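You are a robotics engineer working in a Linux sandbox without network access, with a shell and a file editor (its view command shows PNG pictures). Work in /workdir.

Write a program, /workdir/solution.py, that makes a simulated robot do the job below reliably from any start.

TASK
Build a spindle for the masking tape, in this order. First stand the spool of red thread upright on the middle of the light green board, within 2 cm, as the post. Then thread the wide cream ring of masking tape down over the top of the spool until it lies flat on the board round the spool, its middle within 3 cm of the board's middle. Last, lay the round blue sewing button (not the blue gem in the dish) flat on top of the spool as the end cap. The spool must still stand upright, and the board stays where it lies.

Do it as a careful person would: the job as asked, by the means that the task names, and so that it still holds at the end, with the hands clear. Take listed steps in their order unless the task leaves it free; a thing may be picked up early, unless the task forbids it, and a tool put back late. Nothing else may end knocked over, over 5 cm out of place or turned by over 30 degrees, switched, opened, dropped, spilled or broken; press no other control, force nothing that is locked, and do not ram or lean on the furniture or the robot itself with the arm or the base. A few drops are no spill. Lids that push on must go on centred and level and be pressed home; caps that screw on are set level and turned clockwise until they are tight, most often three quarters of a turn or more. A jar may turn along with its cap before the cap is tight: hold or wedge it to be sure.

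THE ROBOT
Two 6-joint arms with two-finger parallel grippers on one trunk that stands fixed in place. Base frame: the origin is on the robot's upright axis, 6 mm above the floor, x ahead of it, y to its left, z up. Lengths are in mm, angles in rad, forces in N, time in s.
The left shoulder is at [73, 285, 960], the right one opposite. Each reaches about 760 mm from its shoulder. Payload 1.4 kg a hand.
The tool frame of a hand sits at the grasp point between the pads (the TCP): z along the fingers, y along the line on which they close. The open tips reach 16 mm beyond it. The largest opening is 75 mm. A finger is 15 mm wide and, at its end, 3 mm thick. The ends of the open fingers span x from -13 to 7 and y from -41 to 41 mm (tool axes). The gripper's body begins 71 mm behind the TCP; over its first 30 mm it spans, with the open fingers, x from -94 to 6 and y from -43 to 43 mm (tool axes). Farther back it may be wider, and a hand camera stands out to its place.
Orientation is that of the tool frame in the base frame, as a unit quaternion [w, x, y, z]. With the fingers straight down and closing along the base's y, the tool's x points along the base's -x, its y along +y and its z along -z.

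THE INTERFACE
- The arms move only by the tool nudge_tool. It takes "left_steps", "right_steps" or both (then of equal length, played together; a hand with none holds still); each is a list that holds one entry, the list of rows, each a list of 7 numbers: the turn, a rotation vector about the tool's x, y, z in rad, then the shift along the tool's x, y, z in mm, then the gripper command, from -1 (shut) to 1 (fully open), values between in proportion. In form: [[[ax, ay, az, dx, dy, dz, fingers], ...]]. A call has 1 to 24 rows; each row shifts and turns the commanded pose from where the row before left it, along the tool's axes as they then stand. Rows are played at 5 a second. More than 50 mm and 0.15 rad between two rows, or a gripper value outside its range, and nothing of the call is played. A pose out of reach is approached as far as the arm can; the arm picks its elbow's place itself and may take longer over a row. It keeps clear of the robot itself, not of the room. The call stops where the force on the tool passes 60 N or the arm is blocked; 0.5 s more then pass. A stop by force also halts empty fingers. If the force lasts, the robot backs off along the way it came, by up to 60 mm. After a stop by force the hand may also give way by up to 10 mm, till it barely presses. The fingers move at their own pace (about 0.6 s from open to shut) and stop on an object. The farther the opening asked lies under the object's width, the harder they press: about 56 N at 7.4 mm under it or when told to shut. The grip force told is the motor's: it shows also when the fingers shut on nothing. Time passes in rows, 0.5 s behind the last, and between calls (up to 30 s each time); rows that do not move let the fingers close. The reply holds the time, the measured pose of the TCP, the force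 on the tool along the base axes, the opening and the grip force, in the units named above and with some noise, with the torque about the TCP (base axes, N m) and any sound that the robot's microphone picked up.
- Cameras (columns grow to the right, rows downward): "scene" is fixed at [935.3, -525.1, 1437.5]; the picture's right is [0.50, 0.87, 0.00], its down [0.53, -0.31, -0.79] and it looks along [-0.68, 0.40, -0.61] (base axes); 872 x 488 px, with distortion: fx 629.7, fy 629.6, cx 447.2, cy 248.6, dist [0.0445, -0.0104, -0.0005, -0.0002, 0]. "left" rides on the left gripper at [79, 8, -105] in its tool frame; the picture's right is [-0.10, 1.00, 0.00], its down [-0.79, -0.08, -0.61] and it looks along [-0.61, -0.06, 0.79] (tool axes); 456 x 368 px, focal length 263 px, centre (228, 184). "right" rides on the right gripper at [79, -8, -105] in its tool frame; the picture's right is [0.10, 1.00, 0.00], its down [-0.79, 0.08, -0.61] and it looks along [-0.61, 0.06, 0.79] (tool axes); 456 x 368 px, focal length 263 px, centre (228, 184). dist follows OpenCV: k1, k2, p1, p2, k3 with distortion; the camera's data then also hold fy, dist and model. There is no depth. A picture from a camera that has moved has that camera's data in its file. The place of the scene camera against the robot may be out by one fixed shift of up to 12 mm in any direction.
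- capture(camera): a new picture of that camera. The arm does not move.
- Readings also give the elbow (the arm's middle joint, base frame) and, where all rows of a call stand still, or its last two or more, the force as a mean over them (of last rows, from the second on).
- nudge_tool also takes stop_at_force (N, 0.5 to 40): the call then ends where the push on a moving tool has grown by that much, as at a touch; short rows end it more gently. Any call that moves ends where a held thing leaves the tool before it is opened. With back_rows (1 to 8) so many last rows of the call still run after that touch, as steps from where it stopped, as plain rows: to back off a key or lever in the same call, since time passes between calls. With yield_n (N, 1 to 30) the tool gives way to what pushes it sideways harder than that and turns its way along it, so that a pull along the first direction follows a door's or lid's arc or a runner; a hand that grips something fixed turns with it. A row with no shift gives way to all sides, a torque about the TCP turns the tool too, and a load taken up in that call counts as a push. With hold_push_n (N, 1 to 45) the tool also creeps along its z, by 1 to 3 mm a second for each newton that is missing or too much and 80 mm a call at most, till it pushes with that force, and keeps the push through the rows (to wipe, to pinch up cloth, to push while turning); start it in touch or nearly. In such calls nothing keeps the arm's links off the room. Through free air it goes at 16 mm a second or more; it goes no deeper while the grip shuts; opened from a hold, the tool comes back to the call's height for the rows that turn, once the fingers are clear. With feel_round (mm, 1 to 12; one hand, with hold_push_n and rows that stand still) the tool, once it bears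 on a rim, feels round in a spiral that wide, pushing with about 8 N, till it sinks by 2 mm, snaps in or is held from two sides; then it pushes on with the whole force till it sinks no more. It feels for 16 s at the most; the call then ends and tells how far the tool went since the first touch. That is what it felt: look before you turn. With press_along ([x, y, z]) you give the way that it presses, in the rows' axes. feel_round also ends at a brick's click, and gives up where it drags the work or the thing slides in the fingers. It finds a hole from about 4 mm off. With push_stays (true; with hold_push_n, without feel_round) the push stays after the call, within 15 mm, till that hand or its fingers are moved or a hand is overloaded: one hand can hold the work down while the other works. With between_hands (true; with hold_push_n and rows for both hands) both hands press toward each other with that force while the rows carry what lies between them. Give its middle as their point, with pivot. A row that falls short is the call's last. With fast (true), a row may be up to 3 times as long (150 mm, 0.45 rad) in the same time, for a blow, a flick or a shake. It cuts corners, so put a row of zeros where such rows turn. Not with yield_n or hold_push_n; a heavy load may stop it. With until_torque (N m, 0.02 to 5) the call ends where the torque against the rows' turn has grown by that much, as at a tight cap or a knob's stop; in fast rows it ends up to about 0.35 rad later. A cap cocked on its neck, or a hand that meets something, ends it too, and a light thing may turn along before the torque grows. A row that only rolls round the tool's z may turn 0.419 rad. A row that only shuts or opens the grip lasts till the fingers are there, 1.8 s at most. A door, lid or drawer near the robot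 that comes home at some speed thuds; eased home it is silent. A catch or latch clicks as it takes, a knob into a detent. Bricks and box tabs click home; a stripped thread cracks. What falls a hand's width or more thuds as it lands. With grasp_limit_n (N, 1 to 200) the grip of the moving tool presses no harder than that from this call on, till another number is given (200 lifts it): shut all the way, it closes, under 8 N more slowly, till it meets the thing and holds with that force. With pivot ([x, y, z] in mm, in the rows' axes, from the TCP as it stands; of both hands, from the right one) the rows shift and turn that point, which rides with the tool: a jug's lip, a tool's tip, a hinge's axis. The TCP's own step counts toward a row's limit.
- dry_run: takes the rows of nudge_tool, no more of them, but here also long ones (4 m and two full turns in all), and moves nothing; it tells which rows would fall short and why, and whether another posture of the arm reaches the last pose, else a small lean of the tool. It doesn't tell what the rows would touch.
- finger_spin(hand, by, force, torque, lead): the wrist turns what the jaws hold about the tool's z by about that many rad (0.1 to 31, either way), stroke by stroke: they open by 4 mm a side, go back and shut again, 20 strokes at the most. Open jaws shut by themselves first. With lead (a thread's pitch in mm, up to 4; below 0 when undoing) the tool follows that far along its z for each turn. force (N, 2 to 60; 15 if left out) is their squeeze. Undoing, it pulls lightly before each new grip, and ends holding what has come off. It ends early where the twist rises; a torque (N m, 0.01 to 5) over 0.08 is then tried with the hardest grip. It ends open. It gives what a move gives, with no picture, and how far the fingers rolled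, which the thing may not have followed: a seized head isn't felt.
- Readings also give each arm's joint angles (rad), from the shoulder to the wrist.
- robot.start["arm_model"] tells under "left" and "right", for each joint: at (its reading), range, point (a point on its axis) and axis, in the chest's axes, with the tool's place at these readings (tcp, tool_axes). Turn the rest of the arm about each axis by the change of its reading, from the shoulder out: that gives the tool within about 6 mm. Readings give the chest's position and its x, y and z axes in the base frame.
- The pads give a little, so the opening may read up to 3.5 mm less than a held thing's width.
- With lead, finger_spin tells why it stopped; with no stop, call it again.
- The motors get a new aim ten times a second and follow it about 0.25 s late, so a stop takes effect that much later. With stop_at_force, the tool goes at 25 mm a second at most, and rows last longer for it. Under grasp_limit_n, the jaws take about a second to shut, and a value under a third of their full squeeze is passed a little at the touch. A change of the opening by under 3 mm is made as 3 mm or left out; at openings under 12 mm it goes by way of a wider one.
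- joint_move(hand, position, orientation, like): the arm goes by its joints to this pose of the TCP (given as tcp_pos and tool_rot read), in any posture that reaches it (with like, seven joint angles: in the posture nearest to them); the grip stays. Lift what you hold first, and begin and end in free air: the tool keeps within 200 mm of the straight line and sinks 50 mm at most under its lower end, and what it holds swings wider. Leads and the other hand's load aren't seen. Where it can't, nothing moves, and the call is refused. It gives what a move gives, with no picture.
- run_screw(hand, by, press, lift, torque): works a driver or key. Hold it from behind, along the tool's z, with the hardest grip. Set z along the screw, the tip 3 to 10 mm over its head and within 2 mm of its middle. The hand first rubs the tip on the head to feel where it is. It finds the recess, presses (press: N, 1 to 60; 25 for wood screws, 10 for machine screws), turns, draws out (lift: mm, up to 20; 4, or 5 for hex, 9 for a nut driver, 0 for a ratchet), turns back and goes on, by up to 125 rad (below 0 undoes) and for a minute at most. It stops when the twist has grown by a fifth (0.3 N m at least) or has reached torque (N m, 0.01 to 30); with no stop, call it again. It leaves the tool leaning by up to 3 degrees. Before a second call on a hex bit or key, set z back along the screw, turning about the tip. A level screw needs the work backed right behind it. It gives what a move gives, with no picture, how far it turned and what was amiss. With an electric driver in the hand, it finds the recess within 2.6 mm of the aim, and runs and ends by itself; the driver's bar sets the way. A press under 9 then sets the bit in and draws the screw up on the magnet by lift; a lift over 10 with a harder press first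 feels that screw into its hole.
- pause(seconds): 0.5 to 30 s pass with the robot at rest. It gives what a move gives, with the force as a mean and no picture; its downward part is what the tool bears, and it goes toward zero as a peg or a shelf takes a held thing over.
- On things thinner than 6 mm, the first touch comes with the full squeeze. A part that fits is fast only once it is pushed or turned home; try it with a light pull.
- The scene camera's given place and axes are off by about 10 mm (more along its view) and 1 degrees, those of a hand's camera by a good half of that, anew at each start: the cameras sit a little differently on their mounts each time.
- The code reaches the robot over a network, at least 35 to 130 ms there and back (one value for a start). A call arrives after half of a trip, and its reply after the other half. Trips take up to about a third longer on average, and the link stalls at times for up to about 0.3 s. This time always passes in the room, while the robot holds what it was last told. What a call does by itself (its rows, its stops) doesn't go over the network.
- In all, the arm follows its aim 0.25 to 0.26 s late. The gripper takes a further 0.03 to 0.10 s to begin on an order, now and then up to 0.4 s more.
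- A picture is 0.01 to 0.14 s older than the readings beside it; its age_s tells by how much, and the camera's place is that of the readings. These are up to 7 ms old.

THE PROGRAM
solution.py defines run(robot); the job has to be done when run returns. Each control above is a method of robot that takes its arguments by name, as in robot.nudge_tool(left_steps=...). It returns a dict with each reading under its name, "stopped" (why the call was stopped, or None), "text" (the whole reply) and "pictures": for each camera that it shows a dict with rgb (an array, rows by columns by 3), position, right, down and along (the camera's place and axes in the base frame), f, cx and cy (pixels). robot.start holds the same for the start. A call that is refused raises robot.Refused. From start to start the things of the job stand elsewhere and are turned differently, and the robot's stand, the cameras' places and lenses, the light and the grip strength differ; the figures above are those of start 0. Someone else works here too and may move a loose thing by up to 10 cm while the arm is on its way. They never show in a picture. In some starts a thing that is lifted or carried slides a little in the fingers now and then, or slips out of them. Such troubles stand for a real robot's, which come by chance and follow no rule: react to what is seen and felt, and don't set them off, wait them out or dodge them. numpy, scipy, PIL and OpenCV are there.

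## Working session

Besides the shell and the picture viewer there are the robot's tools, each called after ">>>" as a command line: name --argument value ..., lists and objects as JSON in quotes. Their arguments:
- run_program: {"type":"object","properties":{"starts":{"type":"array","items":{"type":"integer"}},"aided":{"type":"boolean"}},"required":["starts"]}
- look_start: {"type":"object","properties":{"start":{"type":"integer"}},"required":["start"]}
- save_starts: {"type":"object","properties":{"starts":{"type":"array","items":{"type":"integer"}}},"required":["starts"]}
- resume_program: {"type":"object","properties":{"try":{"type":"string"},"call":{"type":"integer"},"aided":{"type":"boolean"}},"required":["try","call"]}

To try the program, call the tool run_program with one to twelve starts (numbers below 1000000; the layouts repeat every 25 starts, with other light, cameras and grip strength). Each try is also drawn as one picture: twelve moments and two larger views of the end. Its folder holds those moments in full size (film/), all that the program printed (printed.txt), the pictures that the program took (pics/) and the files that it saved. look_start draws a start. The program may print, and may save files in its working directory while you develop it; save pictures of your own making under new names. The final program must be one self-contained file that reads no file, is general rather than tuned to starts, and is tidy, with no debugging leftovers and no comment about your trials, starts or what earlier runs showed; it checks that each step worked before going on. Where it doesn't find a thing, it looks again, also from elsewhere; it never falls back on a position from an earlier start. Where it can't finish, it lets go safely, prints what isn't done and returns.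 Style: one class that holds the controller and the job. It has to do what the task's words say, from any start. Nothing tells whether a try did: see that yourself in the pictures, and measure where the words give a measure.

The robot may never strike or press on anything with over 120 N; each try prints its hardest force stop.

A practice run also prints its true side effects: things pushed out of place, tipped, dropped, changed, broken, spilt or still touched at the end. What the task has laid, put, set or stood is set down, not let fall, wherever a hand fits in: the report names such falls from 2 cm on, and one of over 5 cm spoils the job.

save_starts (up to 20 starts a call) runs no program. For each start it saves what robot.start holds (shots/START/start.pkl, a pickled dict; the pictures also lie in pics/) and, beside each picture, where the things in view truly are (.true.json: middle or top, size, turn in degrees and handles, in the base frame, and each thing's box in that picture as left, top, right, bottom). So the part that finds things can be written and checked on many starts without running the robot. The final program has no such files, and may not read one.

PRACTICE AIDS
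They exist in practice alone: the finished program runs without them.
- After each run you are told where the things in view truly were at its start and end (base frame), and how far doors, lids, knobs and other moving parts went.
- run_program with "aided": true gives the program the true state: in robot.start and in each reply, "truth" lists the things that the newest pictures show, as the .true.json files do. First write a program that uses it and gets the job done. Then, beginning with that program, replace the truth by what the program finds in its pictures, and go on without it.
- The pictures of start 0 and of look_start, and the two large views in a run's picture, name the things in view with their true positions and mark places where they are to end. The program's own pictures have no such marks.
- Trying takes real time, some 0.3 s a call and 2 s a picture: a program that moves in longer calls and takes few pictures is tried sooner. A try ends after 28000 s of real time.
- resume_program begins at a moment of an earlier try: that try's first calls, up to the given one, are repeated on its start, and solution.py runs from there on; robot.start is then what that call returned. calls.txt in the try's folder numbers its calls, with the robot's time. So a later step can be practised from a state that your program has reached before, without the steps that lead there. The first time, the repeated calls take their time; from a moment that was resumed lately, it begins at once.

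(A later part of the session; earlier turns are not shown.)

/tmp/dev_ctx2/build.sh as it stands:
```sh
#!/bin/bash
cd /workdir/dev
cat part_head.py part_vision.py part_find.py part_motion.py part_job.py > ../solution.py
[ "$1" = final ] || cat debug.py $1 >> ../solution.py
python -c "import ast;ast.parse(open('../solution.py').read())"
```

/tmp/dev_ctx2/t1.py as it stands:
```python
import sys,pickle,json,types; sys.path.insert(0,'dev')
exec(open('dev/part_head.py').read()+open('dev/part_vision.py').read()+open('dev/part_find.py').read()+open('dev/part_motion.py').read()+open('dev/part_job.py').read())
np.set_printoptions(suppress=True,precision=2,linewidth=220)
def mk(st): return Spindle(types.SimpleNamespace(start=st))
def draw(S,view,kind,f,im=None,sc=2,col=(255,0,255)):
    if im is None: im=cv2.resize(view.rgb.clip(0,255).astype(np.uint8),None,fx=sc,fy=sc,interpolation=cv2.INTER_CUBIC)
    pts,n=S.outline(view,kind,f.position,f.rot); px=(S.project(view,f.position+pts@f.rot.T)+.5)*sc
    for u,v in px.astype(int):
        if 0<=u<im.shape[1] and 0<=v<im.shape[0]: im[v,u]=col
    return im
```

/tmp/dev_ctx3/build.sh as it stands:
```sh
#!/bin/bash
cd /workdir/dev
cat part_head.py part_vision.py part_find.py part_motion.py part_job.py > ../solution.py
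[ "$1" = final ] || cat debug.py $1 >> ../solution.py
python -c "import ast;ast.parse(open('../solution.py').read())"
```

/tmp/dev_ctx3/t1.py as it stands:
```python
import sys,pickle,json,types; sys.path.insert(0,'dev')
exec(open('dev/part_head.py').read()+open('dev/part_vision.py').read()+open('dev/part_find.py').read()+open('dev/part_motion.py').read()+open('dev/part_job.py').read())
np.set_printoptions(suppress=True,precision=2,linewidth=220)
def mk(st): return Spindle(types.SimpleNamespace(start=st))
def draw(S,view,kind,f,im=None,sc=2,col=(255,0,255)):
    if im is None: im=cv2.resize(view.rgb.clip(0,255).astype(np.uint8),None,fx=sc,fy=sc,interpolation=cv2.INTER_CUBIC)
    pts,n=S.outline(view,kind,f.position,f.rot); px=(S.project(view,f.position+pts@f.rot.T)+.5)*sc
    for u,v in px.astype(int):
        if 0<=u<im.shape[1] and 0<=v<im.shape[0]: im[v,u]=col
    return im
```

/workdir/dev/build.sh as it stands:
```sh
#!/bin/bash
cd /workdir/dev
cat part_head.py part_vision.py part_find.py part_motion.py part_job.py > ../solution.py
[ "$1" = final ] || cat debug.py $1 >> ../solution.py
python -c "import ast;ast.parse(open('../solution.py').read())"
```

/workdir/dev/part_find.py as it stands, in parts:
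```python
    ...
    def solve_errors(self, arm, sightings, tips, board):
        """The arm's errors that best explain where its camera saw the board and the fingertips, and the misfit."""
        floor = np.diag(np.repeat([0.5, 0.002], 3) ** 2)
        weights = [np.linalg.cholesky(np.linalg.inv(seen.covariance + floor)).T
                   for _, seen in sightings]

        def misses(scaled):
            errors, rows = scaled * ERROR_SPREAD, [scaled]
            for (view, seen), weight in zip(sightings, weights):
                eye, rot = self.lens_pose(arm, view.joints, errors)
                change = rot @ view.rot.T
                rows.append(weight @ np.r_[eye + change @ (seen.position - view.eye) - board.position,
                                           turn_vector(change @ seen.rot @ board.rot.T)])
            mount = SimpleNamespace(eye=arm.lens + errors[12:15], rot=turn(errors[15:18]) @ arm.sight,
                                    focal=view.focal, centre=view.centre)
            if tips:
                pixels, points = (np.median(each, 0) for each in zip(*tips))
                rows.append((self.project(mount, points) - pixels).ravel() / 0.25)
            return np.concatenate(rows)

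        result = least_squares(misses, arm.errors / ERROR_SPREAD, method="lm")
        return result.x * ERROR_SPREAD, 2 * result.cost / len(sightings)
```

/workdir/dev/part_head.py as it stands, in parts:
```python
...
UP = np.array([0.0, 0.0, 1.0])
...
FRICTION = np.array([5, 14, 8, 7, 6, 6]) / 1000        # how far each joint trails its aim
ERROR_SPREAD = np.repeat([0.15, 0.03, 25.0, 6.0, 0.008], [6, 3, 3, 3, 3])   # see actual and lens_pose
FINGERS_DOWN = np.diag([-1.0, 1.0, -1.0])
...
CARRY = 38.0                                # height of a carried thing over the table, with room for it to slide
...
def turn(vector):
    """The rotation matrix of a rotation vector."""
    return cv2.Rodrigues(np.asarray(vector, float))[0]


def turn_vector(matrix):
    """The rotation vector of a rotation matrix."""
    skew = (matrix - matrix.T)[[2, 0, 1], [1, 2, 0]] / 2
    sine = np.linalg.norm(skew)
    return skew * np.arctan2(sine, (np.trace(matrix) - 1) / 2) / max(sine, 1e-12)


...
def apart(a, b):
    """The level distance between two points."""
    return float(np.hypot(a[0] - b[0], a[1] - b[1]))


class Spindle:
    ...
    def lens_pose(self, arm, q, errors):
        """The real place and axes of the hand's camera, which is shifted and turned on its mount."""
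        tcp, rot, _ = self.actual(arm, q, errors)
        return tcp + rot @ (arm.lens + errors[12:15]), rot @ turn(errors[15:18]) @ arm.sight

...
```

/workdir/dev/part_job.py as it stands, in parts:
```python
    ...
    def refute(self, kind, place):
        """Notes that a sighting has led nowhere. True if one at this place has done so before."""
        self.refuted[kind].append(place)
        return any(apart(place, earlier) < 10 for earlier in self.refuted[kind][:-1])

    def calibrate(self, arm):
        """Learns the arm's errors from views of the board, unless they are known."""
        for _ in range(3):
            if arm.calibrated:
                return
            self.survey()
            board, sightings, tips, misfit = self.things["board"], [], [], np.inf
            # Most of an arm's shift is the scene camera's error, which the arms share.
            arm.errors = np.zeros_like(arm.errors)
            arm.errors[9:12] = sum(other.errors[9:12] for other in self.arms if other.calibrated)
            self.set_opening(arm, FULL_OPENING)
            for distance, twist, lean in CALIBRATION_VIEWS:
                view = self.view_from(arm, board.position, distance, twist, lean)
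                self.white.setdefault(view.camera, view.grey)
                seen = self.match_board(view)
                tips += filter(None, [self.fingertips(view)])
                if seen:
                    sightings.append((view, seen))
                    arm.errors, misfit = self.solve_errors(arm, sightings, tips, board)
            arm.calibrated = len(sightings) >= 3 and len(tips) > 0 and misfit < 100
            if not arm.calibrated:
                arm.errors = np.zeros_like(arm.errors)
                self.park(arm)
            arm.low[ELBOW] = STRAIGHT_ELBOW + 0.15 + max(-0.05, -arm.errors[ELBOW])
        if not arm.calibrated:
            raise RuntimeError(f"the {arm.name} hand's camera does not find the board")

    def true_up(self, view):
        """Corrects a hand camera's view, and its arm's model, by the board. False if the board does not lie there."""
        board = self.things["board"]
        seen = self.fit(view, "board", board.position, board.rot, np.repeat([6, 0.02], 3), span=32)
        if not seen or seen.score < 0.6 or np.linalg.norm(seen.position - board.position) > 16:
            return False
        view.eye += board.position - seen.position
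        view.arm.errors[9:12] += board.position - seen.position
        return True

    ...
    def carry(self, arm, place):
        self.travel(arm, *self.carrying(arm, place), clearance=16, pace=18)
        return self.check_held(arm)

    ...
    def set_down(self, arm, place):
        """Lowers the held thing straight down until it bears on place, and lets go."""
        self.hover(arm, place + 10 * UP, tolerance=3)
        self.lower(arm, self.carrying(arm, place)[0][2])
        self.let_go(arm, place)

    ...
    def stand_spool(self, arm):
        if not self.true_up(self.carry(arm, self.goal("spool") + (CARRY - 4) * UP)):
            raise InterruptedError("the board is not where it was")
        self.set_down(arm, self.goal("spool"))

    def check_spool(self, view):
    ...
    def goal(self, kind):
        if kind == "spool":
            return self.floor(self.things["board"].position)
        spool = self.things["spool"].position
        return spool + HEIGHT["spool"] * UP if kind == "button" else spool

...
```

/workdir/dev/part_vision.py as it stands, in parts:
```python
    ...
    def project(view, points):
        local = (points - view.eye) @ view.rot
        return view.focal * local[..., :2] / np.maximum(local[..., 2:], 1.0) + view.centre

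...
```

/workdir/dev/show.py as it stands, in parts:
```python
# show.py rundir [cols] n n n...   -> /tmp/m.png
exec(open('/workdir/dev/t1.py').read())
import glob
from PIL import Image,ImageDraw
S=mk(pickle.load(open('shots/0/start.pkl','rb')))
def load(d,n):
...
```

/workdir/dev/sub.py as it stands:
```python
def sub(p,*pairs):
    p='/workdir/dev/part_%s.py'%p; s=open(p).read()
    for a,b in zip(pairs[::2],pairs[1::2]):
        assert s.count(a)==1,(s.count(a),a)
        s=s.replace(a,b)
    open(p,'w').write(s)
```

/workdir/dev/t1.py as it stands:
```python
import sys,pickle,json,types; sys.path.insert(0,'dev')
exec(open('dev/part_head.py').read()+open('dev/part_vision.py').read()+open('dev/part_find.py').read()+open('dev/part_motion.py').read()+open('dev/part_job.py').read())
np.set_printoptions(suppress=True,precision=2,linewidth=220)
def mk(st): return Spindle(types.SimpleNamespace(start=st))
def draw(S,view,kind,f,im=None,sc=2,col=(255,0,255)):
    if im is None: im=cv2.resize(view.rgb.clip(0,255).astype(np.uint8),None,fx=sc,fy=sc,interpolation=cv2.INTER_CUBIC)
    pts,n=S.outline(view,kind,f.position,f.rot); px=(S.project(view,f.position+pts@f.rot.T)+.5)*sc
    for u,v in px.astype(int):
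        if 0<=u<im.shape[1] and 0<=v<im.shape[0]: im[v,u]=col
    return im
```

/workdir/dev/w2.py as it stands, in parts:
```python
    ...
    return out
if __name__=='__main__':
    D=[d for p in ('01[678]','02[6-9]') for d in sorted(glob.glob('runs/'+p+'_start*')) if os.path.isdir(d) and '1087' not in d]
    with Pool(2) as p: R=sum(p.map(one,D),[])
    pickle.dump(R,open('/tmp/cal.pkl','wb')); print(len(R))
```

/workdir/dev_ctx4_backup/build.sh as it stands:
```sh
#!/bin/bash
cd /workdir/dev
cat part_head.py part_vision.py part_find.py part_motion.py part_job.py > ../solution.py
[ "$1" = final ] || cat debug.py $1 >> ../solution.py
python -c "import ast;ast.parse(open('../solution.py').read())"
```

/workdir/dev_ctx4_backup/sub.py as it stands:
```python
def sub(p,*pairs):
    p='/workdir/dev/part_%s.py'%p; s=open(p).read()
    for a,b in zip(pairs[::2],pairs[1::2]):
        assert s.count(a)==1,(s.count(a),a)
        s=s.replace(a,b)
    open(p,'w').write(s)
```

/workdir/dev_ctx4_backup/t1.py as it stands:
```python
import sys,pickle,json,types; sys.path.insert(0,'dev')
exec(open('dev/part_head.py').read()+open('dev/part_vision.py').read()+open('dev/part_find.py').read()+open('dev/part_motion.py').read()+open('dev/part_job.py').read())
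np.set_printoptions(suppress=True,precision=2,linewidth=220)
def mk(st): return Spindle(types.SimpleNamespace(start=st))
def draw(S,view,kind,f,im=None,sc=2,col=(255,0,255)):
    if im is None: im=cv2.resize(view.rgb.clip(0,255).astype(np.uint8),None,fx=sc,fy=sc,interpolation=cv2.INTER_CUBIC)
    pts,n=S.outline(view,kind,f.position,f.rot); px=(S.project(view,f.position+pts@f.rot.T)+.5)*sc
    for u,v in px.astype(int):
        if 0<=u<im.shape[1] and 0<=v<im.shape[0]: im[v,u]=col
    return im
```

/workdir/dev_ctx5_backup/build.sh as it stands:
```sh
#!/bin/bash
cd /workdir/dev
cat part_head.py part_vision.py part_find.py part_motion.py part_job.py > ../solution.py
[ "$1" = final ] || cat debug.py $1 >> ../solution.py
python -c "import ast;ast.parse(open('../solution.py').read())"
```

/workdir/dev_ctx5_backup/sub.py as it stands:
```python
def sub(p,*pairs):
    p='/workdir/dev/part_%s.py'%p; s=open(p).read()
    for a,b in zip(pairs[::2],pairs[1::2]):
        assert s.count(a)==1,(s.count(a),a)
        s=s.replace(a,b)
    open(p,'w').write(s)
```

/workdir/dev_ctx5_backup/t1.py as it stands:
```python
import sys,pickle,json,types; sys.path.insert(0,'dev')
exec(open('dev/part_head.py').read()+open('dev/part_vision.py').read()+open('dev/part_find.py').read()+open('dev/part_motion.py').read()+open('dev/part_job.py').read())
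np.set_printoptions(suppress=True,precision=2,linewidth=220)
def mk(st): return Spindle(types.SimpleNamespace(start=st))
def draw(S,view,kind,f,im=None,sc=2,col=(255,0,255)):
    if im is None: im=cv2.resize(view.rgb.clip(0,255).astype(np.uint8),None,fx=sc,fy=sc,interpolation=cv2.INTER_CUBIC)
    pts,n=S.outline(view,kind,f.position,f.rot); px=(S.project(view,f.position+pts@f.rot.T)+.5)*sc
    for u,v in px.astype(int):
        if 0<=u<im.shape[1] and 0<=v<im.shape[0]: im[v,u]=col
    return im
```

```bash
cd /workdir && cat > dev/w3.py <<'EOF'
exec(open('/workdir/dev/t1.py').read())
from multiprocessing import Pool
S=mk(pickle.load(open('shots/0/start.pkl','rb')))
R=pickle.load(open('/tmp/cal.pkl','rb'))
def solve(arm,sightings,tips,board,fl,spread):
    floor=np.diag(np.repeat(fl,3)**2)
    weights=[np.linalg.cholesky(np.linalg.inv(seen.covariance+floor)).T for _,seen in sightings]
    def misses(scaled):
        errors,rows=scaled*spread,[scaled]
        for (view,seen),weight in zip(sightings,weights):
            eye,rot=S.lens_pose(arm,view.joints,errors); change=rot@view.rot.T
            rows.append(weight@np.r_[eye+change@(seen.position-view.eye)-board.position,turn_vector(change@seen.rot@board.rot.T)])
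        mount=SimpleNamespace(eye=arm.lens+errors[12:15],rot=turn(errors[15:18])@arm.sight,focal=view.focal,centre=view.centre)
        pixels,points=(np.median(each,0) for each in zip(*tips))
        rows.append((S.project(mount,points)-pixels).ravel()/0.25)
        return np.concatenate(rows)
    r=least_squares(misses,np.zeros(18),method='lm'); return r.x*spread,2*r.cost/len(sightings)
def one(a):
    r,fl,spread=a
    arm=[a for a in S.arms if a.name==r['arm']][0]
    e,m=solve(arm,r['cal'],r['tips'],r['board'],fl,spread)
    out=[]
    for view,k,p,t in r['later']:
        eye,rot=S.lens_pose(arm,view.joints,e); out.append((k,eye+rot@view.rot.T@(p-view.eye)-t,apart(t,r['board'].position)))
    return e,m,out
def ev(fl,spread=ERROR_SPREAD,tag=''):
    with Pool(2) as p: O=p.map(one,[(r,fl,spread) for r in R])
    s='%s %s misfit %s'%(fl,tag,np.percentile([o[1] for o in O],[50,95,100]))
    for name,sel in(('board',lambda k,d:k=='board'),('far',lambda k,d:d>100),('mid',lambda k,d:k!='board' and d<100)):
        E=np.array([e for o in O for k,e,d in o[2] if sel(k,d)])
        s+='\n   %s n%d norm %s z %s'%(name,len(E),np.percentile(np.linalg.norm(E,axis=1),[50,90,99,100]),np.percentile(abs(E[:,2]),[50,90,99,100]))
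    print(s,flush=True); return O
if __name__=='__main__':
    for fl in([.5,.002],[1,.002],[2,.002],[2,.004],[1,.005],[3,.006]): O=ev(fl)
    E=np.array([o[0] for o in O]); print(np.c_[E.mean(0),E.std(0),ERROR_SPREAD].T*np.repeat([57.3,1,57.3],[9,6,3]))
EOF
time OMP_NUM_THREADS=1 python3 dev/w3.py
```

```text
[0.5, 0.002]  misfit [ 6.41 26.98 60.35]
   board n683 norm [ 2.32  6.1  13.66 18.24] z [ 1.01  3.71 11.01 16.36]
   far n687 norm [ 5.27 11.75 21.04 26.78] z [ 1.57  6.45 19.71 25.76]
   mid n167 norm [ 3.01  9.97 32.51 33.33] z [ 1.62  4.16 10.03 12.1 ]
[1, 0.002]  misfit [ 4.55 13.85 25.35]
   board n683 norm [ 2.03  5.1  11.99 18.13] z [ 0.9   3.23  9.81 15.54]
   far n687 norm [ 4.74 10.65 16.08 20.28] z [ 1.37  5.73 13.95 20.12]
   mid n167 norm [ 2.84  7.94 32.52 33.37] z [ 1.65  4.25  8.53 11.93]
[2, 0.002]  misfit [ 3.56  7.13 10.  ]
   board n683 norm [ 2.06  4.38 10.41 18.04] z [ 0.91  2.91  8.74 14.09]
   far n687 norm [ 4.57 10.23 14.41 18.97] z [ 1.38  4.7  11.19 12.15]
   mid n167 norm [ 2.87  7.32 32.19 33.03] z [ 1.75  3.99  7.29 11.67]
[2, 0.004]  misfit [2.41 5.64 8.43]
   board n683 norm [ 2.03  4.34  9.7  18.29] z [ 0.86  2.58  7.85 12.05]
   far n687 norm [ 4.51  9.46 13.98 17.39] z [ 1.33  4.55  9.74 11.88]
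   mid n167 norm [ 2.88  7.   32.34 33.21] z [ 1.74  3.82  6.73 11.8 ]
[1, 0.005]  misfit [ 2.97 10.46 19.82]
   board n683 norm [ 2.12  5.34 11.82 18.51] z [ 0.86  3.04  9.29 13.42]
   far n687 norm [ 4.86 10.55 16.36 20.06] z [ 1.34  5.43 12.39 18.07]
   mid n167 norm [ 2.87  7.96 32.61 33.46] z [ 1.68  4.07  7.71 12.03]
[3, 0.006]  misfit [1.69 3.33 4.92]
   board n683 norm [ 2.06  3.97  8.51 18.4 ] z [ 0.89  2.45  6.92 10.11]
   far n687 norm [ 4.68  9.12 13.86 17.29] z [ 1.39  4.11  7.92 11.51]
   mid n167 norm [ 2.96  6.88 32.13 33.03] z [ 1.8   3.76  6.14 11.8 ]
[[-0.05 -0.05  0.03  1.11  0.52  0.16  0.3   0.17  0.19  4.06 -0.54  8.38  0.42  0.25  0.28  0.05 -0.04 -0.01]
 [ 0.81  0.54  0.79  2.44  1.28  2.79  0.47  0.22  0.27 16.29 17.92 13.43  5.22  3.19  5.82  0.22  0.18  0.31]
 [ 8.59  8.59  8.59  8.59  8.59  8.59  1.72  1.72  1.72 25.   25.   25.    6.    6.    6.    0.46  0.46  0.46]]
real	0m58.247s
user	1m52.478s
sys	0m0.201s
```

```bash
cd /workdir && cat > dev/w4.py <<'EOF'
__n=__name__; exec(open('/workdir/dev/w3.py').read().split("if __name__")[0])
if __name__=='__main__':
    for fl in([3,.01],[5,.006],[5,.01],[8,.015]): ev(fl)
    for j in (.04,.02):
        sp=ERROR_SPREAD.copy(); sp[:3]=j; sp[3:6]=.07
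        for fl in([2,.004],[3,.006]): ev(fl,sp,'j%.2f'%j)
    sp=ERROR_SPREAD.copy(); sp[:3]=.03; sp[3:6]=.07; sp[6:9]=.012
    ev([3,.006],sp,'sag')
EOF
time OMP_NUM_THREADS=1 python3 dev/w4.py
```

```text
[3, 0.01]  misfit [1.37 2.82 4.5 ]
   board n683 norm [ 2.09  3.99  8.43 18.65] z [0.86 2.27 6.3  9.14]
   far n687 norm [ 4.72  8.94 13.34 16.1 ] z [ 1.36  4.02  7.18 11.25]
   mid n167 norm [ 2.96  6.81 32.33 33.28] z [ 1.75  3.7   5.67 11.9 ]
[5, 0.006]  misfit [1.48 2.85 4.36]
   board n683 norm [ 2.14  3.97  8.1  18.35] z [0.98 2.48 6.38 9.26]
   far n687 norm [ 4.8   9.26 13.93 19.34] z [ 1.42  4.08  7.25 11.51]
   mid n167 norm [ 3.15  6.77 31.32 32.22] z [ 1.81  3.53  5.85 11.7 ]
[5, 0.01]  misfit [1.17 2.27 3.95]
   board n683 norm [ 2.13  3.94  7.79 18.59] z [0.93 2.28 6.14 8.05]
   far n687 norm [ 4.88  9.05 13.61 16.54] z [ 1.42  3.88  6.68 11.18]
   mid n167 norm [ 3.13  6.66 31.59 32.55] z [ 1.74  3.52  5.73 11.81]
[8, 0.015]  misfit [0.91 1.99 3.31]
   board n683 norm [ 2.35  4.17  7.01 18.76] z [1.07 2.41 5.63 7.43]
   far n687 norm [ 5.23  9.7  14.07 15.64] z [ 1.46  3.87  6.3  11.22]
   mid n167 norm [ 3.34  6.82 30.45 31.49] z [ 1.82  3.4   5.86 11.82]
[2, 0.004] j0.04 misfit [2.57 6.14 9.26]
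   board n683 norm [ 2.02  4.16  9.42 18.17] z [ 0.82  2.49  7.59 11.49]
   far n687 norm [ 4.54  9.13 13.71 15.46] z [ 1.34  4.45  9.25 11.8 ]
   mid n167 norm [ 2.87  6.99 32.27 33.15] z [ 1.77  3.79  6.59 11.81]
[3, 0.006] j0.04 misfit [1.85 3.7  5.7 ]
   board n683 norm [ 2.07  3.92  8.56 18.22] z [0.86 2.43 6.69 9.89]
   far n687 norm [ 4.62  8.72 13.45 14.43] z [ 1.37  4.06  7.67 11.56]
   mid n167 norm [ 2.93  6.97 32.01 32.92] z [ 1.82  3.66  6.01 11.83]
[2, 0.004] j0.02 misfit [2.59 6.29 9.52]
   board n683 norm [ 2.02  4.06  8.83 17.88] z [ 0.83  2.45  7.29 10.75]
   far n687 norm [ 4.52  8.56 12.86 13.9 ] z [ 1.35  4.59  8.62 11.63]
   mid n167 norm [ 2.87  6.94 32.56 33.48] z [ 1.75  3.74  6.44 11.83]
[3, 0.006] j0.02 misfit [1.86 3.84 5.75]
   board n683 norm [ 2.06  3.85  8.56 17.84] z [0.87 2.39 6.48 9.55]
   far n687 norm [ 4.52  8.13 12.57 14.69] z [ 1.34  4.09  7.46 11.48]
   mid n167 norm [ 2.87  6.95 32.35 33.3 ] z [ 1.84  3.65  5.85 11.86]
[3, 0.006] sag misfit [1.89 3.8  5.82]
   board n683 norm [ 2.03  3.66  6.81 18.09] z [0.87 2.1  5.23 7.32]
   far n687 norm [ 4.54  8.3  12.95 14.02] z [ 1.34  3.59  5.75 10.73]
   mid n167 norm [ 3.01  6.88 32.09 33.02] z [ 1.9   3.52  5.62 11.64]
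real	1m21.209s
user	2m36.984s
sys	0m0.260s
```

```bash
cd /workdir && cat > dev/w4.py <<'EOF'
__n=__name__; exec(open('/workdir/dev/w3.py').read().split("if __name__")[0])
if __name__=='__main__':
    for j,s,fl in((.02,.01,[3,.008]),(.02,.006,[3,.008]),(.015,.008,[2.5,.006]),(.01,.008,[3,.008]),(.02,.01,[2,.008])):
        sp=ERROR_SPREAD.copy(); sp[:3]=j; sp[3:6]=.07; sp[6:9]=s
        O=ev(fl,sp,'j%.3f sag%.3f'%(j,s))
    for r,o in zip(R,O):
        for (k,e,d),l in zip(o[2],r['later']):
            if np.linalg.norm(e)>(8 if k=='board' else 12.5): print(r['d'],r['arm'],l[0].n,k,e)
EOF
time OMP_NUM_THREADS=1 python3 dev/w4.py
```

```text
[3, 0.008] j0.020 sag0.010 misfit [1.71 3.74 5.52]
   board n683 norm [ 2.    3.62  6.35 17.87] z [0.86 1.99 4.57 7.34]
   far n687 norm [ 4.43  7.66 12.46 14.58] z [ 1.35  3.45  5.77 10.45]
   mid n167 norm [ 2.99  6.79 32.4  33.37] z [ 1.82  3.39  5.6  11.65]
[3, 0.008] j0.020 sag0.006 misfit [1.71 3.75 5.54]
   board n683 norm [ 2.    3.6   5.61 17.87] z [0.84 1.92 3.94 7.32]
   far n687 norm [ 4.37  7.58 12.43 14.52] z [ 1.31  3.3   5.78 10.2 ]
   mid n167 norm [ 3.03  6.76 32.38 33.35] z [ 1.84  3.43  5.61 11.59]
[2.5, 0.006] j0.015 sag0.008 misfit [2.07 4.9  7.19]
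   board n683 norm [ 2.03  3.58  6.13 17.66] z [0.85 1.96 4.45 7.2 ]
   far n687 norm [ 4.27  7.37 12.04 14.62] z [ 1.34  3.4   5.74 10.35]
   mid n167 norm [ 3.    6.67 32.62 33.6 ] z [ 1.81  3.45  5.61 11.56]
[3, 0.008] j0.010 sag0.008 misfit [1.77 4.03 5.59]
   board n683 norm [ 2.07  3.81  5.57 17.38] z [0.85 1.92 3.96 7.24]
   far n687 norm [ 4.04  7.27 11.68 15.86] z [ 1.32  3.19  5.79 10.1 ]
   mid n167 norm [ 3.04  6.72 32.71 33.73] z [ 1.81  3.51  5.58 11.54]
[2, 0.008] j0.020 sag0.010 misfit [1.96 5.64 8.86]
   board n683 norm [ 2.02  3.81  7.29 18.01] z [0.85 2.09 5.56 7.36]
   far n687 norm [ 4.41  7.85 12.38 13.63] z [ 1.31  3.65  5.8  10.67]
   mid n167 norm [ 2.99  6.9  32.65 33.61] z [ 1.77  3.62  5.62 11.75]
runs/016_start31 left 112 board [ 6.03 -1.49  5.53]
runs/016_start61 left 96 spool [ 17.18 -28.78   2.53]
runs/016_start61 left 99 spool [ 15.25 -27.53   4.22]
runs/016_start61 left 153 spool [ 17.67 -27.65   2.26]
runs/016_start61 left 157 spool [ 15.83 -26.63   3.55]
runs/016_start61 left 206 spool [ 17.34 -27.27   3.62]
runs/016_start61 left 213 spool [ 16.68 -26.84   4.98]
runs/016_start61 left 268 spool [ 16.88 -27.05   2.31]
runs/016_start61 left 271 spool [ 16.36 -25.3    4.48]
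runs/016_start61 left 335 spool [ 16.98 -27.01   4.37]
runs/016_start61 left 345 spool [ 16.81 -24.55   5.19]
runs/016_start62 right 50 tape [-9.95 -7.25  4.3 ]
runs/018_start77 left 113 button [  9.35  -2.7  -11.75]
runs/026_start1007 right 61 board [ 4.81 15.71 -7.36]
runs/026_start1007 right 81 board [ 3.75  4.51 -6.19]
runs/026_start1007 left 182 board [-7.41 -4.72 -0.59]
runs/026_start1053 left 96 button [-11.73   2.12   5.26]
runs/027_start2003 left 90 button [-12.71   0.69   4.76]
runs/027_start2014 left 89 button [-12.21   4.     4.35]
runs/029_start3003 right 88 board [-4.28  0.46 -6.99]
runs/029_start3006 right 19 spool [-12.15  -5.18   0.35]
runs/029_start3007 left 89 button [-7.61  4.45 10.4 ]
real	0m44.213s
user	1m24.554s
sys	0m0.194s
```

```bash
cd /workdir && cp -r dev dev_ctx6_backup && python3 - <<'EOF'
exec(open('dev/sub.py').read())
sub('head','ERROR_SPREAD = np.repeat([0.15, 0.03, 25.0, 6.0, 0.008], [6, 3, 3, 3, 3])   # see actual and lens_pose',
 'ERROR_SPREAD = np.repeat([0.015, 0.07, 0.008, 25.0, 6.0, 0.008], 3)     # see actual and lens_pose')
sub('find','''        floor = np.diag(np.repeat([0.5, 0.002], 3) ** 2)
        weights = [np.linalg.cholesky(np.linalg.inv(seen.covariance + floor)).T
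                   for _, seen in sightings]
''','''        slack = np.diag(np.repeat([3.0, 0.008], 3) ** 2)      # what the model of the arm leaves unexplained
        weights = [np.linalg.cholesky(np.linalg.inv(seen.covariance + slack)).T for _, seen in sightings]
''')
sub('job','misfit < 100','misfit < 25',
'np.linalg.norm(seen.position - board.position) > 16','apart(seen.position, board.position) > 16',
'''        if not self.true_up(self.carry(arm, self.goal("spool") + (CARRY - 4) * UP)):
            raise InterruptedError("the board is not where it was")
        self.set_down(arm, self.goal("spool"))
''','''        middle = self.goal("spool")
        if not self.true_up(self.carry(arm, middle + (CARRY - 4) * UP)) and not self.refute("spool", middle):
            raise InterruptedError("the board is not where it was")
        self.set_down(arm, middle)
''')
EOF
grep -a -A3 '#61 look' runs/026_start1007/trace.txt | cut -c1-200;  grep -a  '#61 ' runs/026_start1007/trace.txt | cut -c1-200; grep -a  '#81 ' runs/026_start1007/trace.txt | cut -c1-200; python3 dev/show.py 2 runs/026_start1007 61 81; grep -a -c 'true_up.*False' runs/02[6-9]_start*/trace.txt | grep -v ':0'
```

```text
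    #61 look -> view61 spool[542.1 -8.8 802.5] t0 tape[534.1 -192.8 801.5] t3 button[550.1 262.2 799.3] t0
      #61 fit board -> <[538.6 1.4 790.2] tilt 3.5 s0.85/0.44> 
    #61 true_up(view61) -> False 
    #62 travel(right, [288.6 -292.6 982.5], R(p2.9), pace=40) -> None calls 1 err [0.383 0.305 0.741]
    #61 look -> view61 spool[542.1 -8.8 802.5] t0 tape[534.1 -192.8 801.5] t3 button[550.1 262.2 799.3] t0
      #61 fit board -> <[538.6 1.4 790.2] tilt 3.5 s0.85/0.44> 
    #61 true_up(view61) -> False 
    #81 look -> view81 spool[542.1 -8.8 802.5] t0 tape[534.1 -192.8 801.5] t3 button[550.1 262.2 799.3] t0
    #81 fit board -> <[537.5 -11.1 792.2] tilt 0.9 s0.81/0.70> 
runs/026_start1007/trace.txt:2
runs/026_start1008/trace.txt:1
runs/026_start1033/trace.txt:1
runs/026_start1081/trace.txt:1
runs/026_start1087/trace.txt:1
runs/026_start500013/trace.txt:1
runs/026_start500034/trace.txt:1
runs/026_start500086/trace.txt:1
runs/026_start500089/trace.txt:1
runs/027_start2007/trace.txt:1
runs/027_start2009/trace.txt:1
runs/027_start2014/trace.txt:1
runs/027_start2031/trace.txt:1
runs/027_start2039/trace.txt:1
runs/028_start2010/trace.txt:1
runs/028_start2011/trace.txt:1
runs/028_start2012/trace.txt:1
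runs/028_start2013/trace.txt:1
runs/028_start2058/trace.txt:1
runs/028_start2059/trace.txt:1
runs/029_start3001/trace.txt:1
runs/029_start3002/trace.txt:1
runs/029_start3003/trace.txt:28
runs/029_start3007/trace.txt:1
runs/029_start3010/trace.txt:1
runs/029_start3014/trace.txt:1
```

View /tmp/m.png

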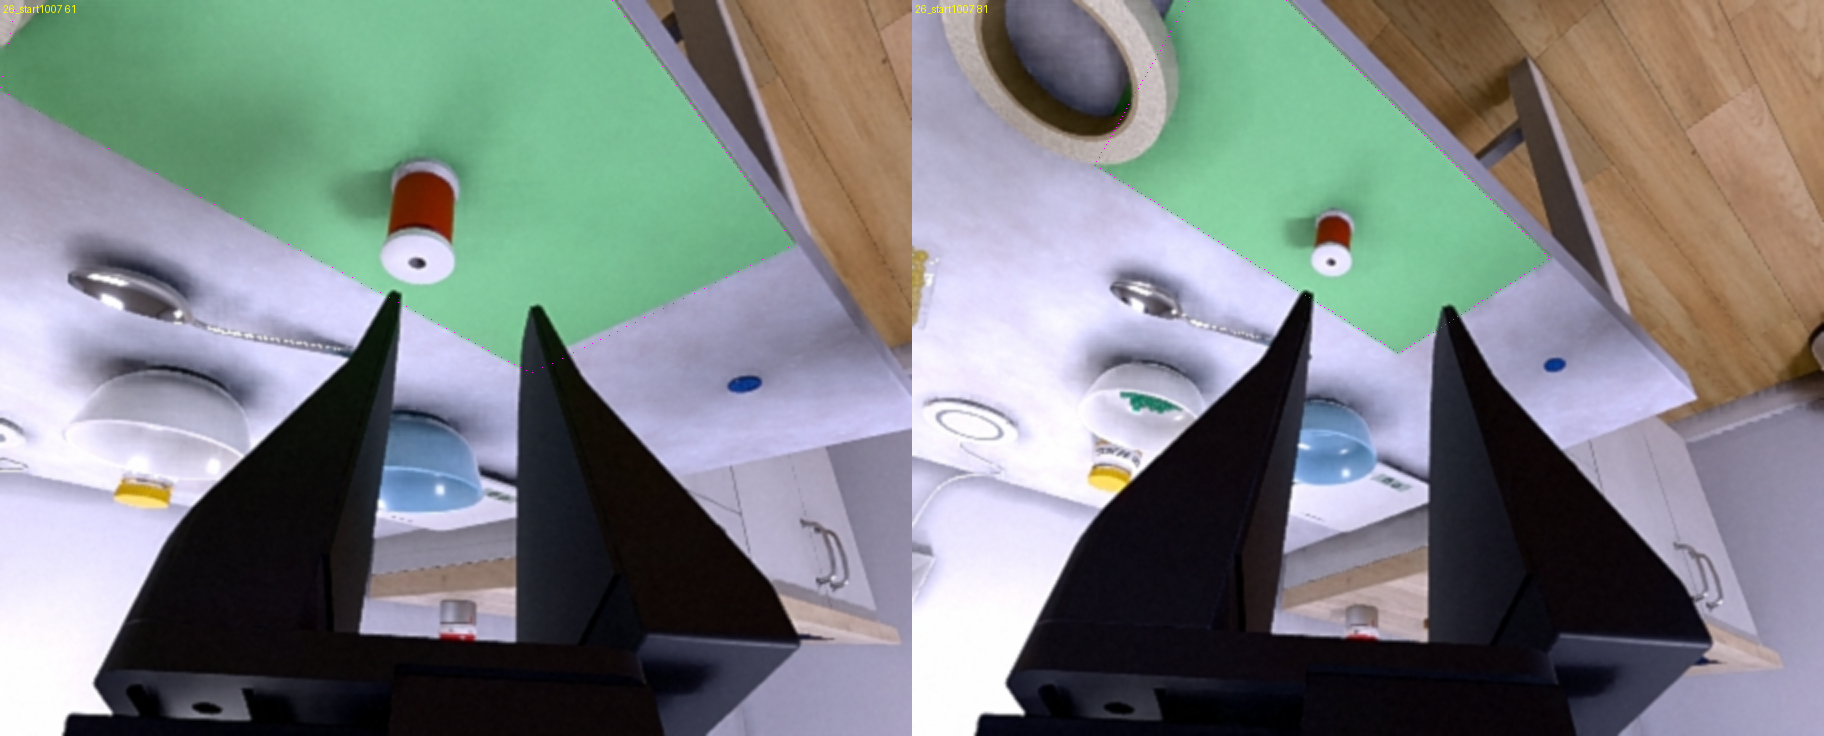

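```bash
cd /workdir && dev/build.sh && python3 -c "import ast;ast.parse(open('solution.py').read())"
```

```text
(no output)
```

>>> run_program --starts '[3003,3007,3010,2058,1007,500034,4006,4009,4014,4008,4004,4011]' --aided true

```text
start 3003: the program ran to its end; ended at 181 s after 139 calls; force stops 0; side effects: none; picture: runs/030_start3003/film.png
truly, at the start (base frame, mm): thread spool middle [669.0, -220.0, 804.0], turned 30.0 degrees; small green backdrop board middle [582.0, 36.0, 784.0], turned -121.0 degrees; masking tape middle [551.0, -293.0, 795.0], turned 41.0 degrees; button middle [517.0, 297.0, 784.0], turned 70.0 degrees
truly, at the end (base frame, mm): thread spool middle [585.0, 39.0, 808.0], turned 56.0 degrees; small green backdrop board middle [582.0, 36.0, 784.0], turned -121.0 degrees; masking tape middle [586.0, 47.0, 799.0], turned 73.0 degrees; button middle [589.0, 36.0, 831.0], turned 44.0 degrees
truly, parts that move: rubber roll turns from 0 (shut) to 360 (open) degrees: 0 at the start, 0 to 0 on the way, 0 at the end; kitchen scale tare button slides from 0 (shut) to 2 (open) mm: -0 at the start, -0 to -0 on the way, -0 at the end
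The spindle is built.
calls 139 real 178

start 3007: the program ran to its end; ended at 169 s after 124 calls; force stops 0; side effects: none; picture: runs/030_start3007/film.png
truly, at the start (base frame, mm): thread spool middle [632.0, -377.0, 806.0], turned -156.0 degrees; small green backdrop board middle [557.0, -24.0, 787.0], turned -96.0 degrees; masking tape middle [503.0, -264.0, 797.0], turned -1.0 degrees; button middle [573.0, 251.0, 787.0], turned -108.0 degrees
truly, at the end (base frame, mm): thread spool middle [562.0, -21.0, 810.0], turned -118.0 degrees; small green backdrop board middle [557.0, -24.0, 787.0], turned -96.0 degrees; masking tape middle [565.0, -13.0, 801.0], turned 24.0 degrees; button middle [564.0, -23.0, 834.0], turned -136.0 degrees
truly, parts that move: rubber roll turns from 0 (shut) to 360 (open) degrees: 0 at the start, 0 to 0 on the way, 0 at the end; kitchen scale tare button slides from 0 (shut) to 2 (open) mm: -0 at the start, -0 to -0 on the way, -0 at the end
The spindle is built.
calls 124 real 160

start 3010: the program ran to its end; ended at 152 s after 114 calls; force stops 0; side effects: none; picture: runs/030_start3010/film.png
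truly, at the start (base frame, mm): thread spool middle [520.0, -152.0, 793.0], turned -61.0 degrees; small green backdrop board middle [460.0, 37.0, 773.0], turned -92.0 degrees; masking tape middle [481.0, -266.0, 784.0], turned 103.0 degrees; button middle [466.0, 239.0, 773.0], turned 18.0 degrees; spoon middle [625.0, 31.0, 780.0], turned -84.0 degrees
truly, at the end (base frame, mm): thread spool middle [462.0, 40.0, 797.0], turned -37.0 degrees; small green backdrop board middle [460.0, 37.0, 773.0], turned -92.0 degrees; masking tape middle [461.0, 47.0, 788.0], turned 143.0 degrees; button middle [462.0, 40.0, 820.0], turned -8.0 degrees; soaking bowl middle [696.0, 198.0, 801.0], turned -92.0 degrees
truly, parts that move: kitchen scale tare button slides from 0 (shut) to 2 (open) mm: -0 at the start, -0 to -0 on the way, -0 at the end
The spindle is built.
calls 114 real 143

start 2058: the program ran to its end; ended at 142 s after 112 calls; force stops 0; side effects: none; picture: runs/030_start2058/film.png
truly, at the start (base frame, mm): thread spool middle [618.0, -230.0, 795.0], turned -49.0 degrees; small green backdrop board middle [514.0, -8.0, 776.0], turned 94.0 degrees; masking tape middle [542.0, -402.0, 786.0], turned 58.0 degrees; button middle [403.0, 117.0, 776.0], turned -114.0 degrees; spoon middle [696.0, -51.0, 783.0], turned -86.0 degrees
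truly, at the end (base frame, mm): thread spool middle [516.0, -8.0, 799.0], turned -23.0 degrees; small green backdrop board middle [514.0, -8.0, 776.0], turned 94.0 degrees; masking tape middle [518.0, 0.0, 790.0], turned 109.0 degrees; button middle [518.0, -7.0, 823.0], turned -92.0 degrees
truly, parts that move: rubber roll turns from 0 (shut) to 360 (open) degrees: 0 at the start, 0 to 0 on the way, 0 at the end
The spindle is built.
calls 112 real 134

start 1007: the program ran to its end; ended at 187 s after 138 calls; force stops 0; side effects: none; picture: runs/030_start1007/film.png
truly, at the start (base frame, mm): thread spool middle [632.0, -377.0, 806.0], turned -156.0 degrees; small green backdrop board middle [557.0, -24.0, 787.0], turned -96.0 degrees; masking tape middle [503.0, -264.0, 797.0], turned -1.0 degrees; button middle [573.0, 251.0, 787.0], turned -108.0 degrees
truly, at the end (base frame, mm): thread spool middle [561.0, -20.0, 810.0], turned -118.0 degrees; small green backdrop board middle [557.0, -24.0, 787.0], turned -96.0 degrees; masking tape middle [558.0, -17.0, 801.0], turned 38.0 degrees; button middle [562.0, -22.0, 834.0], turned -136.0 degrees
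truly, parts that move: rubber roll turns from 0 (shut) to 360 (open) degrees: 0 at the start, 0 to 0 on the way, 0 at the end; kitchen scale tare button slides from 0 (shut) to 2 (open) mm: -0 at the start, -0 to -0 on the way, -0 at the end
Trying again: the tape is not where it was
The spindle is built.
calls 138 real 177

start 500034: the program ran to its end; ended at 216 s after 167 calls; force stops 0; side effects: none; picture: runs/030_start500034/film.png
truly, at the start (base frame, mm): thread spool middle [653.0, -268.0, 803.0], turned 5.0 degrees; small green backdrop board middle [567.0, 23.0, 784.0], turned -107.0 degrees; masking tape middle [517.0, -294.0, 794.0], turned -69.0 degrees; button middle [674.0, 244.0, 783.0], turned 136.0 degrees
truly, at the end (base frame, mm): thread spool middle [568.0, 25.0, 807.0], turned 34.0 degrees; small green backdrop board middle [567.0, 23.0, 784.0], turned -107.0 degrees; masking tape middle [567.0, 31.0, 798.0], turned -37.0 degrees; button middle [571.0, 22.0, 830.0], turned 123.0 degrees
truly, parts that move: rubber roll turns from 0 (shut) to 360 (open) degrees: 0 at the start, 0 to 0 on the way, 0 at the end; kitchen scale tare button slides from 0 (shut) to 2 (open) mm: -0 at the start, -0 to -0 on the way, -0 at the end
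The spindle is built.
calls 167 real 196

start 4006: the program ran to its end; ended at 152 s after 95 calls; force stops 0; side effects: thread red tipped; picture: runs/030_start4006/film.png
truly, at the start (base frame, mm): thread spool middle [722.0, -231.0, 804.0], turned 46.0 degrees; small green backdrop board middle [597.0, 115.0, 785.0], turned -105.0 degrees; masking tape middle [601.0, -281.0, 795.0], turned -166.0 degrees; button middle [618.0, 353.0, 785.0], turned -150.0 degrees
truly, at the end (base frame, mm): thread spool middle [799.0, -81.0, 797.0], turned 110.0 degrees; small green backdrop board middle [597.0, 115.0, 785.0], turned -105.0 degrees; masking tape middle [601.0, -281.0, 795.0], turned -166.0 degrees; button middle [618.0, 353.0, 785.0], turned -150.0 degrees
truly, parts that move: rubber roll turns from 0 (shut) to 360 (open) degrees: 0 at the start, 0 to 0 on the way, 0 at the end; kitchen scale tare button slides from 0 (shut) to 2 (open) mm: -0 at the start, -0 to -0 on the way, -0 at the end
Trying again: the spool slipped out of the fingers
Not placed: spool, tape, button (the spool is out of reach).
calls 95 real 135

start 4009: the program ran to its end; ended at 171 s after 135 calls; force stops 0; side effects: none; picture: runs/030_start4009/film.png
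truly, at the start (base frame, mm): thread spool middle [653.0, -268.0, 803.0], turned 5.0 degrees; small green backdrop board middle [567.0, 23.0, 784.0], turned -107.0 degrees; masking tape middle [517.0, -294.0, 794.0], turned -69.0 degrees; button middle [674.0, 244.0, 783.0], turned 136.0 degrees
truly, at the end (base frame, mm): thread spool middle [569.0, 25.0, 807.0], turned 36.0 degrees; small green backdrop board middle [567.0, 23.0, 784.0], turned -107.0 degrees; masking tape middle [569.0, 32.0, 798.0], turned -32.0 degrees; button middle [571.0, 24.0, 830.0], turned 113.0 degrees
truly, parts that move: rubber roll turns from 0 (shut) to 360 (open) degrees: 0 at the start, 0 to 0 on the way, 0 at the end; kitchen scale tare button slides from 0 (shut) to 2 (open) mm: -0 at the start, -0 to -0 on the way, -0 at the end
The spindle is built.
calls 135 real 161

start 4014: the program ran to its end; ended at 169 s after 133 calls; force stops 0; side effects: none; picture: runs/030_start4014/film.png
truly, at the start (base frame, mm): thread spool middle [717.0, -208.0, 809.0], turned 16.0 degrees; small green backdrop board middle [551.0, 56.0, 790.0], turned 101.0 degrees; masking tape middle [551.0, -229.0, 800.0], turned -108.0 degrees; button middle [496.0, 271.0, 790.0], turned 17.0 degrees
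truly, at the end (base frame, mm): thread spool middle [552.0, 59.0, 813.0], turned 44.0 degrees; small green backdrop board middle [551.0, 56.0, 790.0], turned 101.0 degrees; masking tape middle [554.0, 67.0, 804.0], turned -75.0 degrees; button middle [555.0, 57.0, 837.0], turned 1.0 degrees
truly, parts that move: kitchen scale tare button slides from 0 (shut) to 2 (open) mm: -0 at the start, -0 to -0 on the way, -0 at the end; rubber roll turns from 0 (shut) to 360 (open) degrees: 0 at the start, 0 to 0 on the way, 0 at the end
Trying again: the tape is not where it was
The spindle is built.
calls 133 real 160

start 4008: the program ran to its end; ended at 218 s after 163 calls; force stops 0; side effects: button tipped; picture: runs/030_start4008/film.png
truly, at the start (base frame, mm): thread spool middle [618.0, -230.0, 795.0], turned -49.0 degrees; small green backdrop board middle [514.0, -8.0, 776.0], turned 94.0 degrees; masking tape middle [542.0, -402.0, 786.0], turned 58.0 degrees; button middle [403.0, 117.0, 776.0], turned -114.0 degrees
truly, at the end (base frame, mm): thread spool middle [515.0, -7.0, 799.0], turned -23.0 degrees; small green backdrop board middle [514.0, -8.0, 776.0], turned 94.0 degrees; masking tape middle [516.0, 0.0, 790.0], turned 107.0 degrees; button middle [517.0, -6.0, 823.0], turned -95.0 degrees
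truly, parts that move: rubber roll turns from 0 (shut) to 360 (open) degrees: 0 at the start, 0 to 0 on the way, 0 at the end
Trying again: the fingers missed the button
Trying again: the button slipped out of the fingers
The spindle is built.
calls 163 real 203

start 4004: the program ran to its end; ended at 166 s after 133 calls; force stops 0; side effects: none; picture: runs/030_start4004/film.png
truly, at the start (base frame, mm): thread spool middle [705.0, -81.0, 792.0], turned 138.0 degrees; small green backdrop board middle [450.0, 51.0, 773.0], turned 125.0 degrees; masking tape middle [529.0, -316.0, 783.0], turned 89.0 degrees; button middle [384.0, 384.0, 773.0], turned 158.0 degrees; spoon middle [658.0, 70.0, 780.0], turned -76.0 degrees; soaking bowl middle [705.0, 246.0, 800.0], turned -84.0 degrees
truly, at the end (base frame, mm): thread spool middle [450.0, 50.0, 796.0], turned 161.0 degrees; small green backdrop board middle [450.0, 51.0, 773.0], turned 125.0 degrees; masking tape middle [449.0, 55.0, 787.0], turned 136.0 degrees; button middle [449.0, 50.0, 820.0], turned 117.0 degrees; soaking bowl middle [705.0, 246.0, 800.0], turned -84.0 degrees
truly, parts that move: rubber roll turns from 0 (shut) to 360 (open) degrees: 0 at the start, 0 to 0 on the way, 0 at the end; kitchen scale tare button slides from 0 (shut) to 2 (open) mm: -0 at the start, -0 to -0 on the way, -0 at the end
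Trying again: the button is not where it was
The spindle is built.
calls 133 real 164

start 4011: the program ran to its end; ended at 158 s after 121 calls; force stops 0; side effects: none; picture: runs/030_start4011/film.png
truly, at the start (base frame, mm): thread spool middle [583.0, -101.0, 799.0], turned -8.0 degrees; small green backdrop board middle [468.0, 46.0, 780.0], turned -89.0 degrees; masking tape middle [537.0, -315.0, 790.0], turned 2.0 degrees; button middle [409.0, 305.0, 780.0], turned -12.0 degrees; spoon middle [633.0, 49.0, 787.0], turned -81.0 degrees
truly, at the end (base frame, mm): thread spool middle [474.0, 51.0, 803.0], turned 11.0 degrees; small green backdrop board middle [468.0, 46.0, 780.0], turned -89.0 degrees; masking tape middle [474.0, 57.0, 794.0], turned 45.0 degrees; button middle [475.0, 51.0, 827.0], turned -45.0 degrees; soaking bowl middle [695.0, 220.0, 807.0], turned -89.0 degrees
truly, parts that move: kitchen scale tare button slides from 0 (shut) to 2 (open) mm: -0 at the start, -0 to -0 on the way, -0 at the end
The spindle is built.
calls 121 real 157
```

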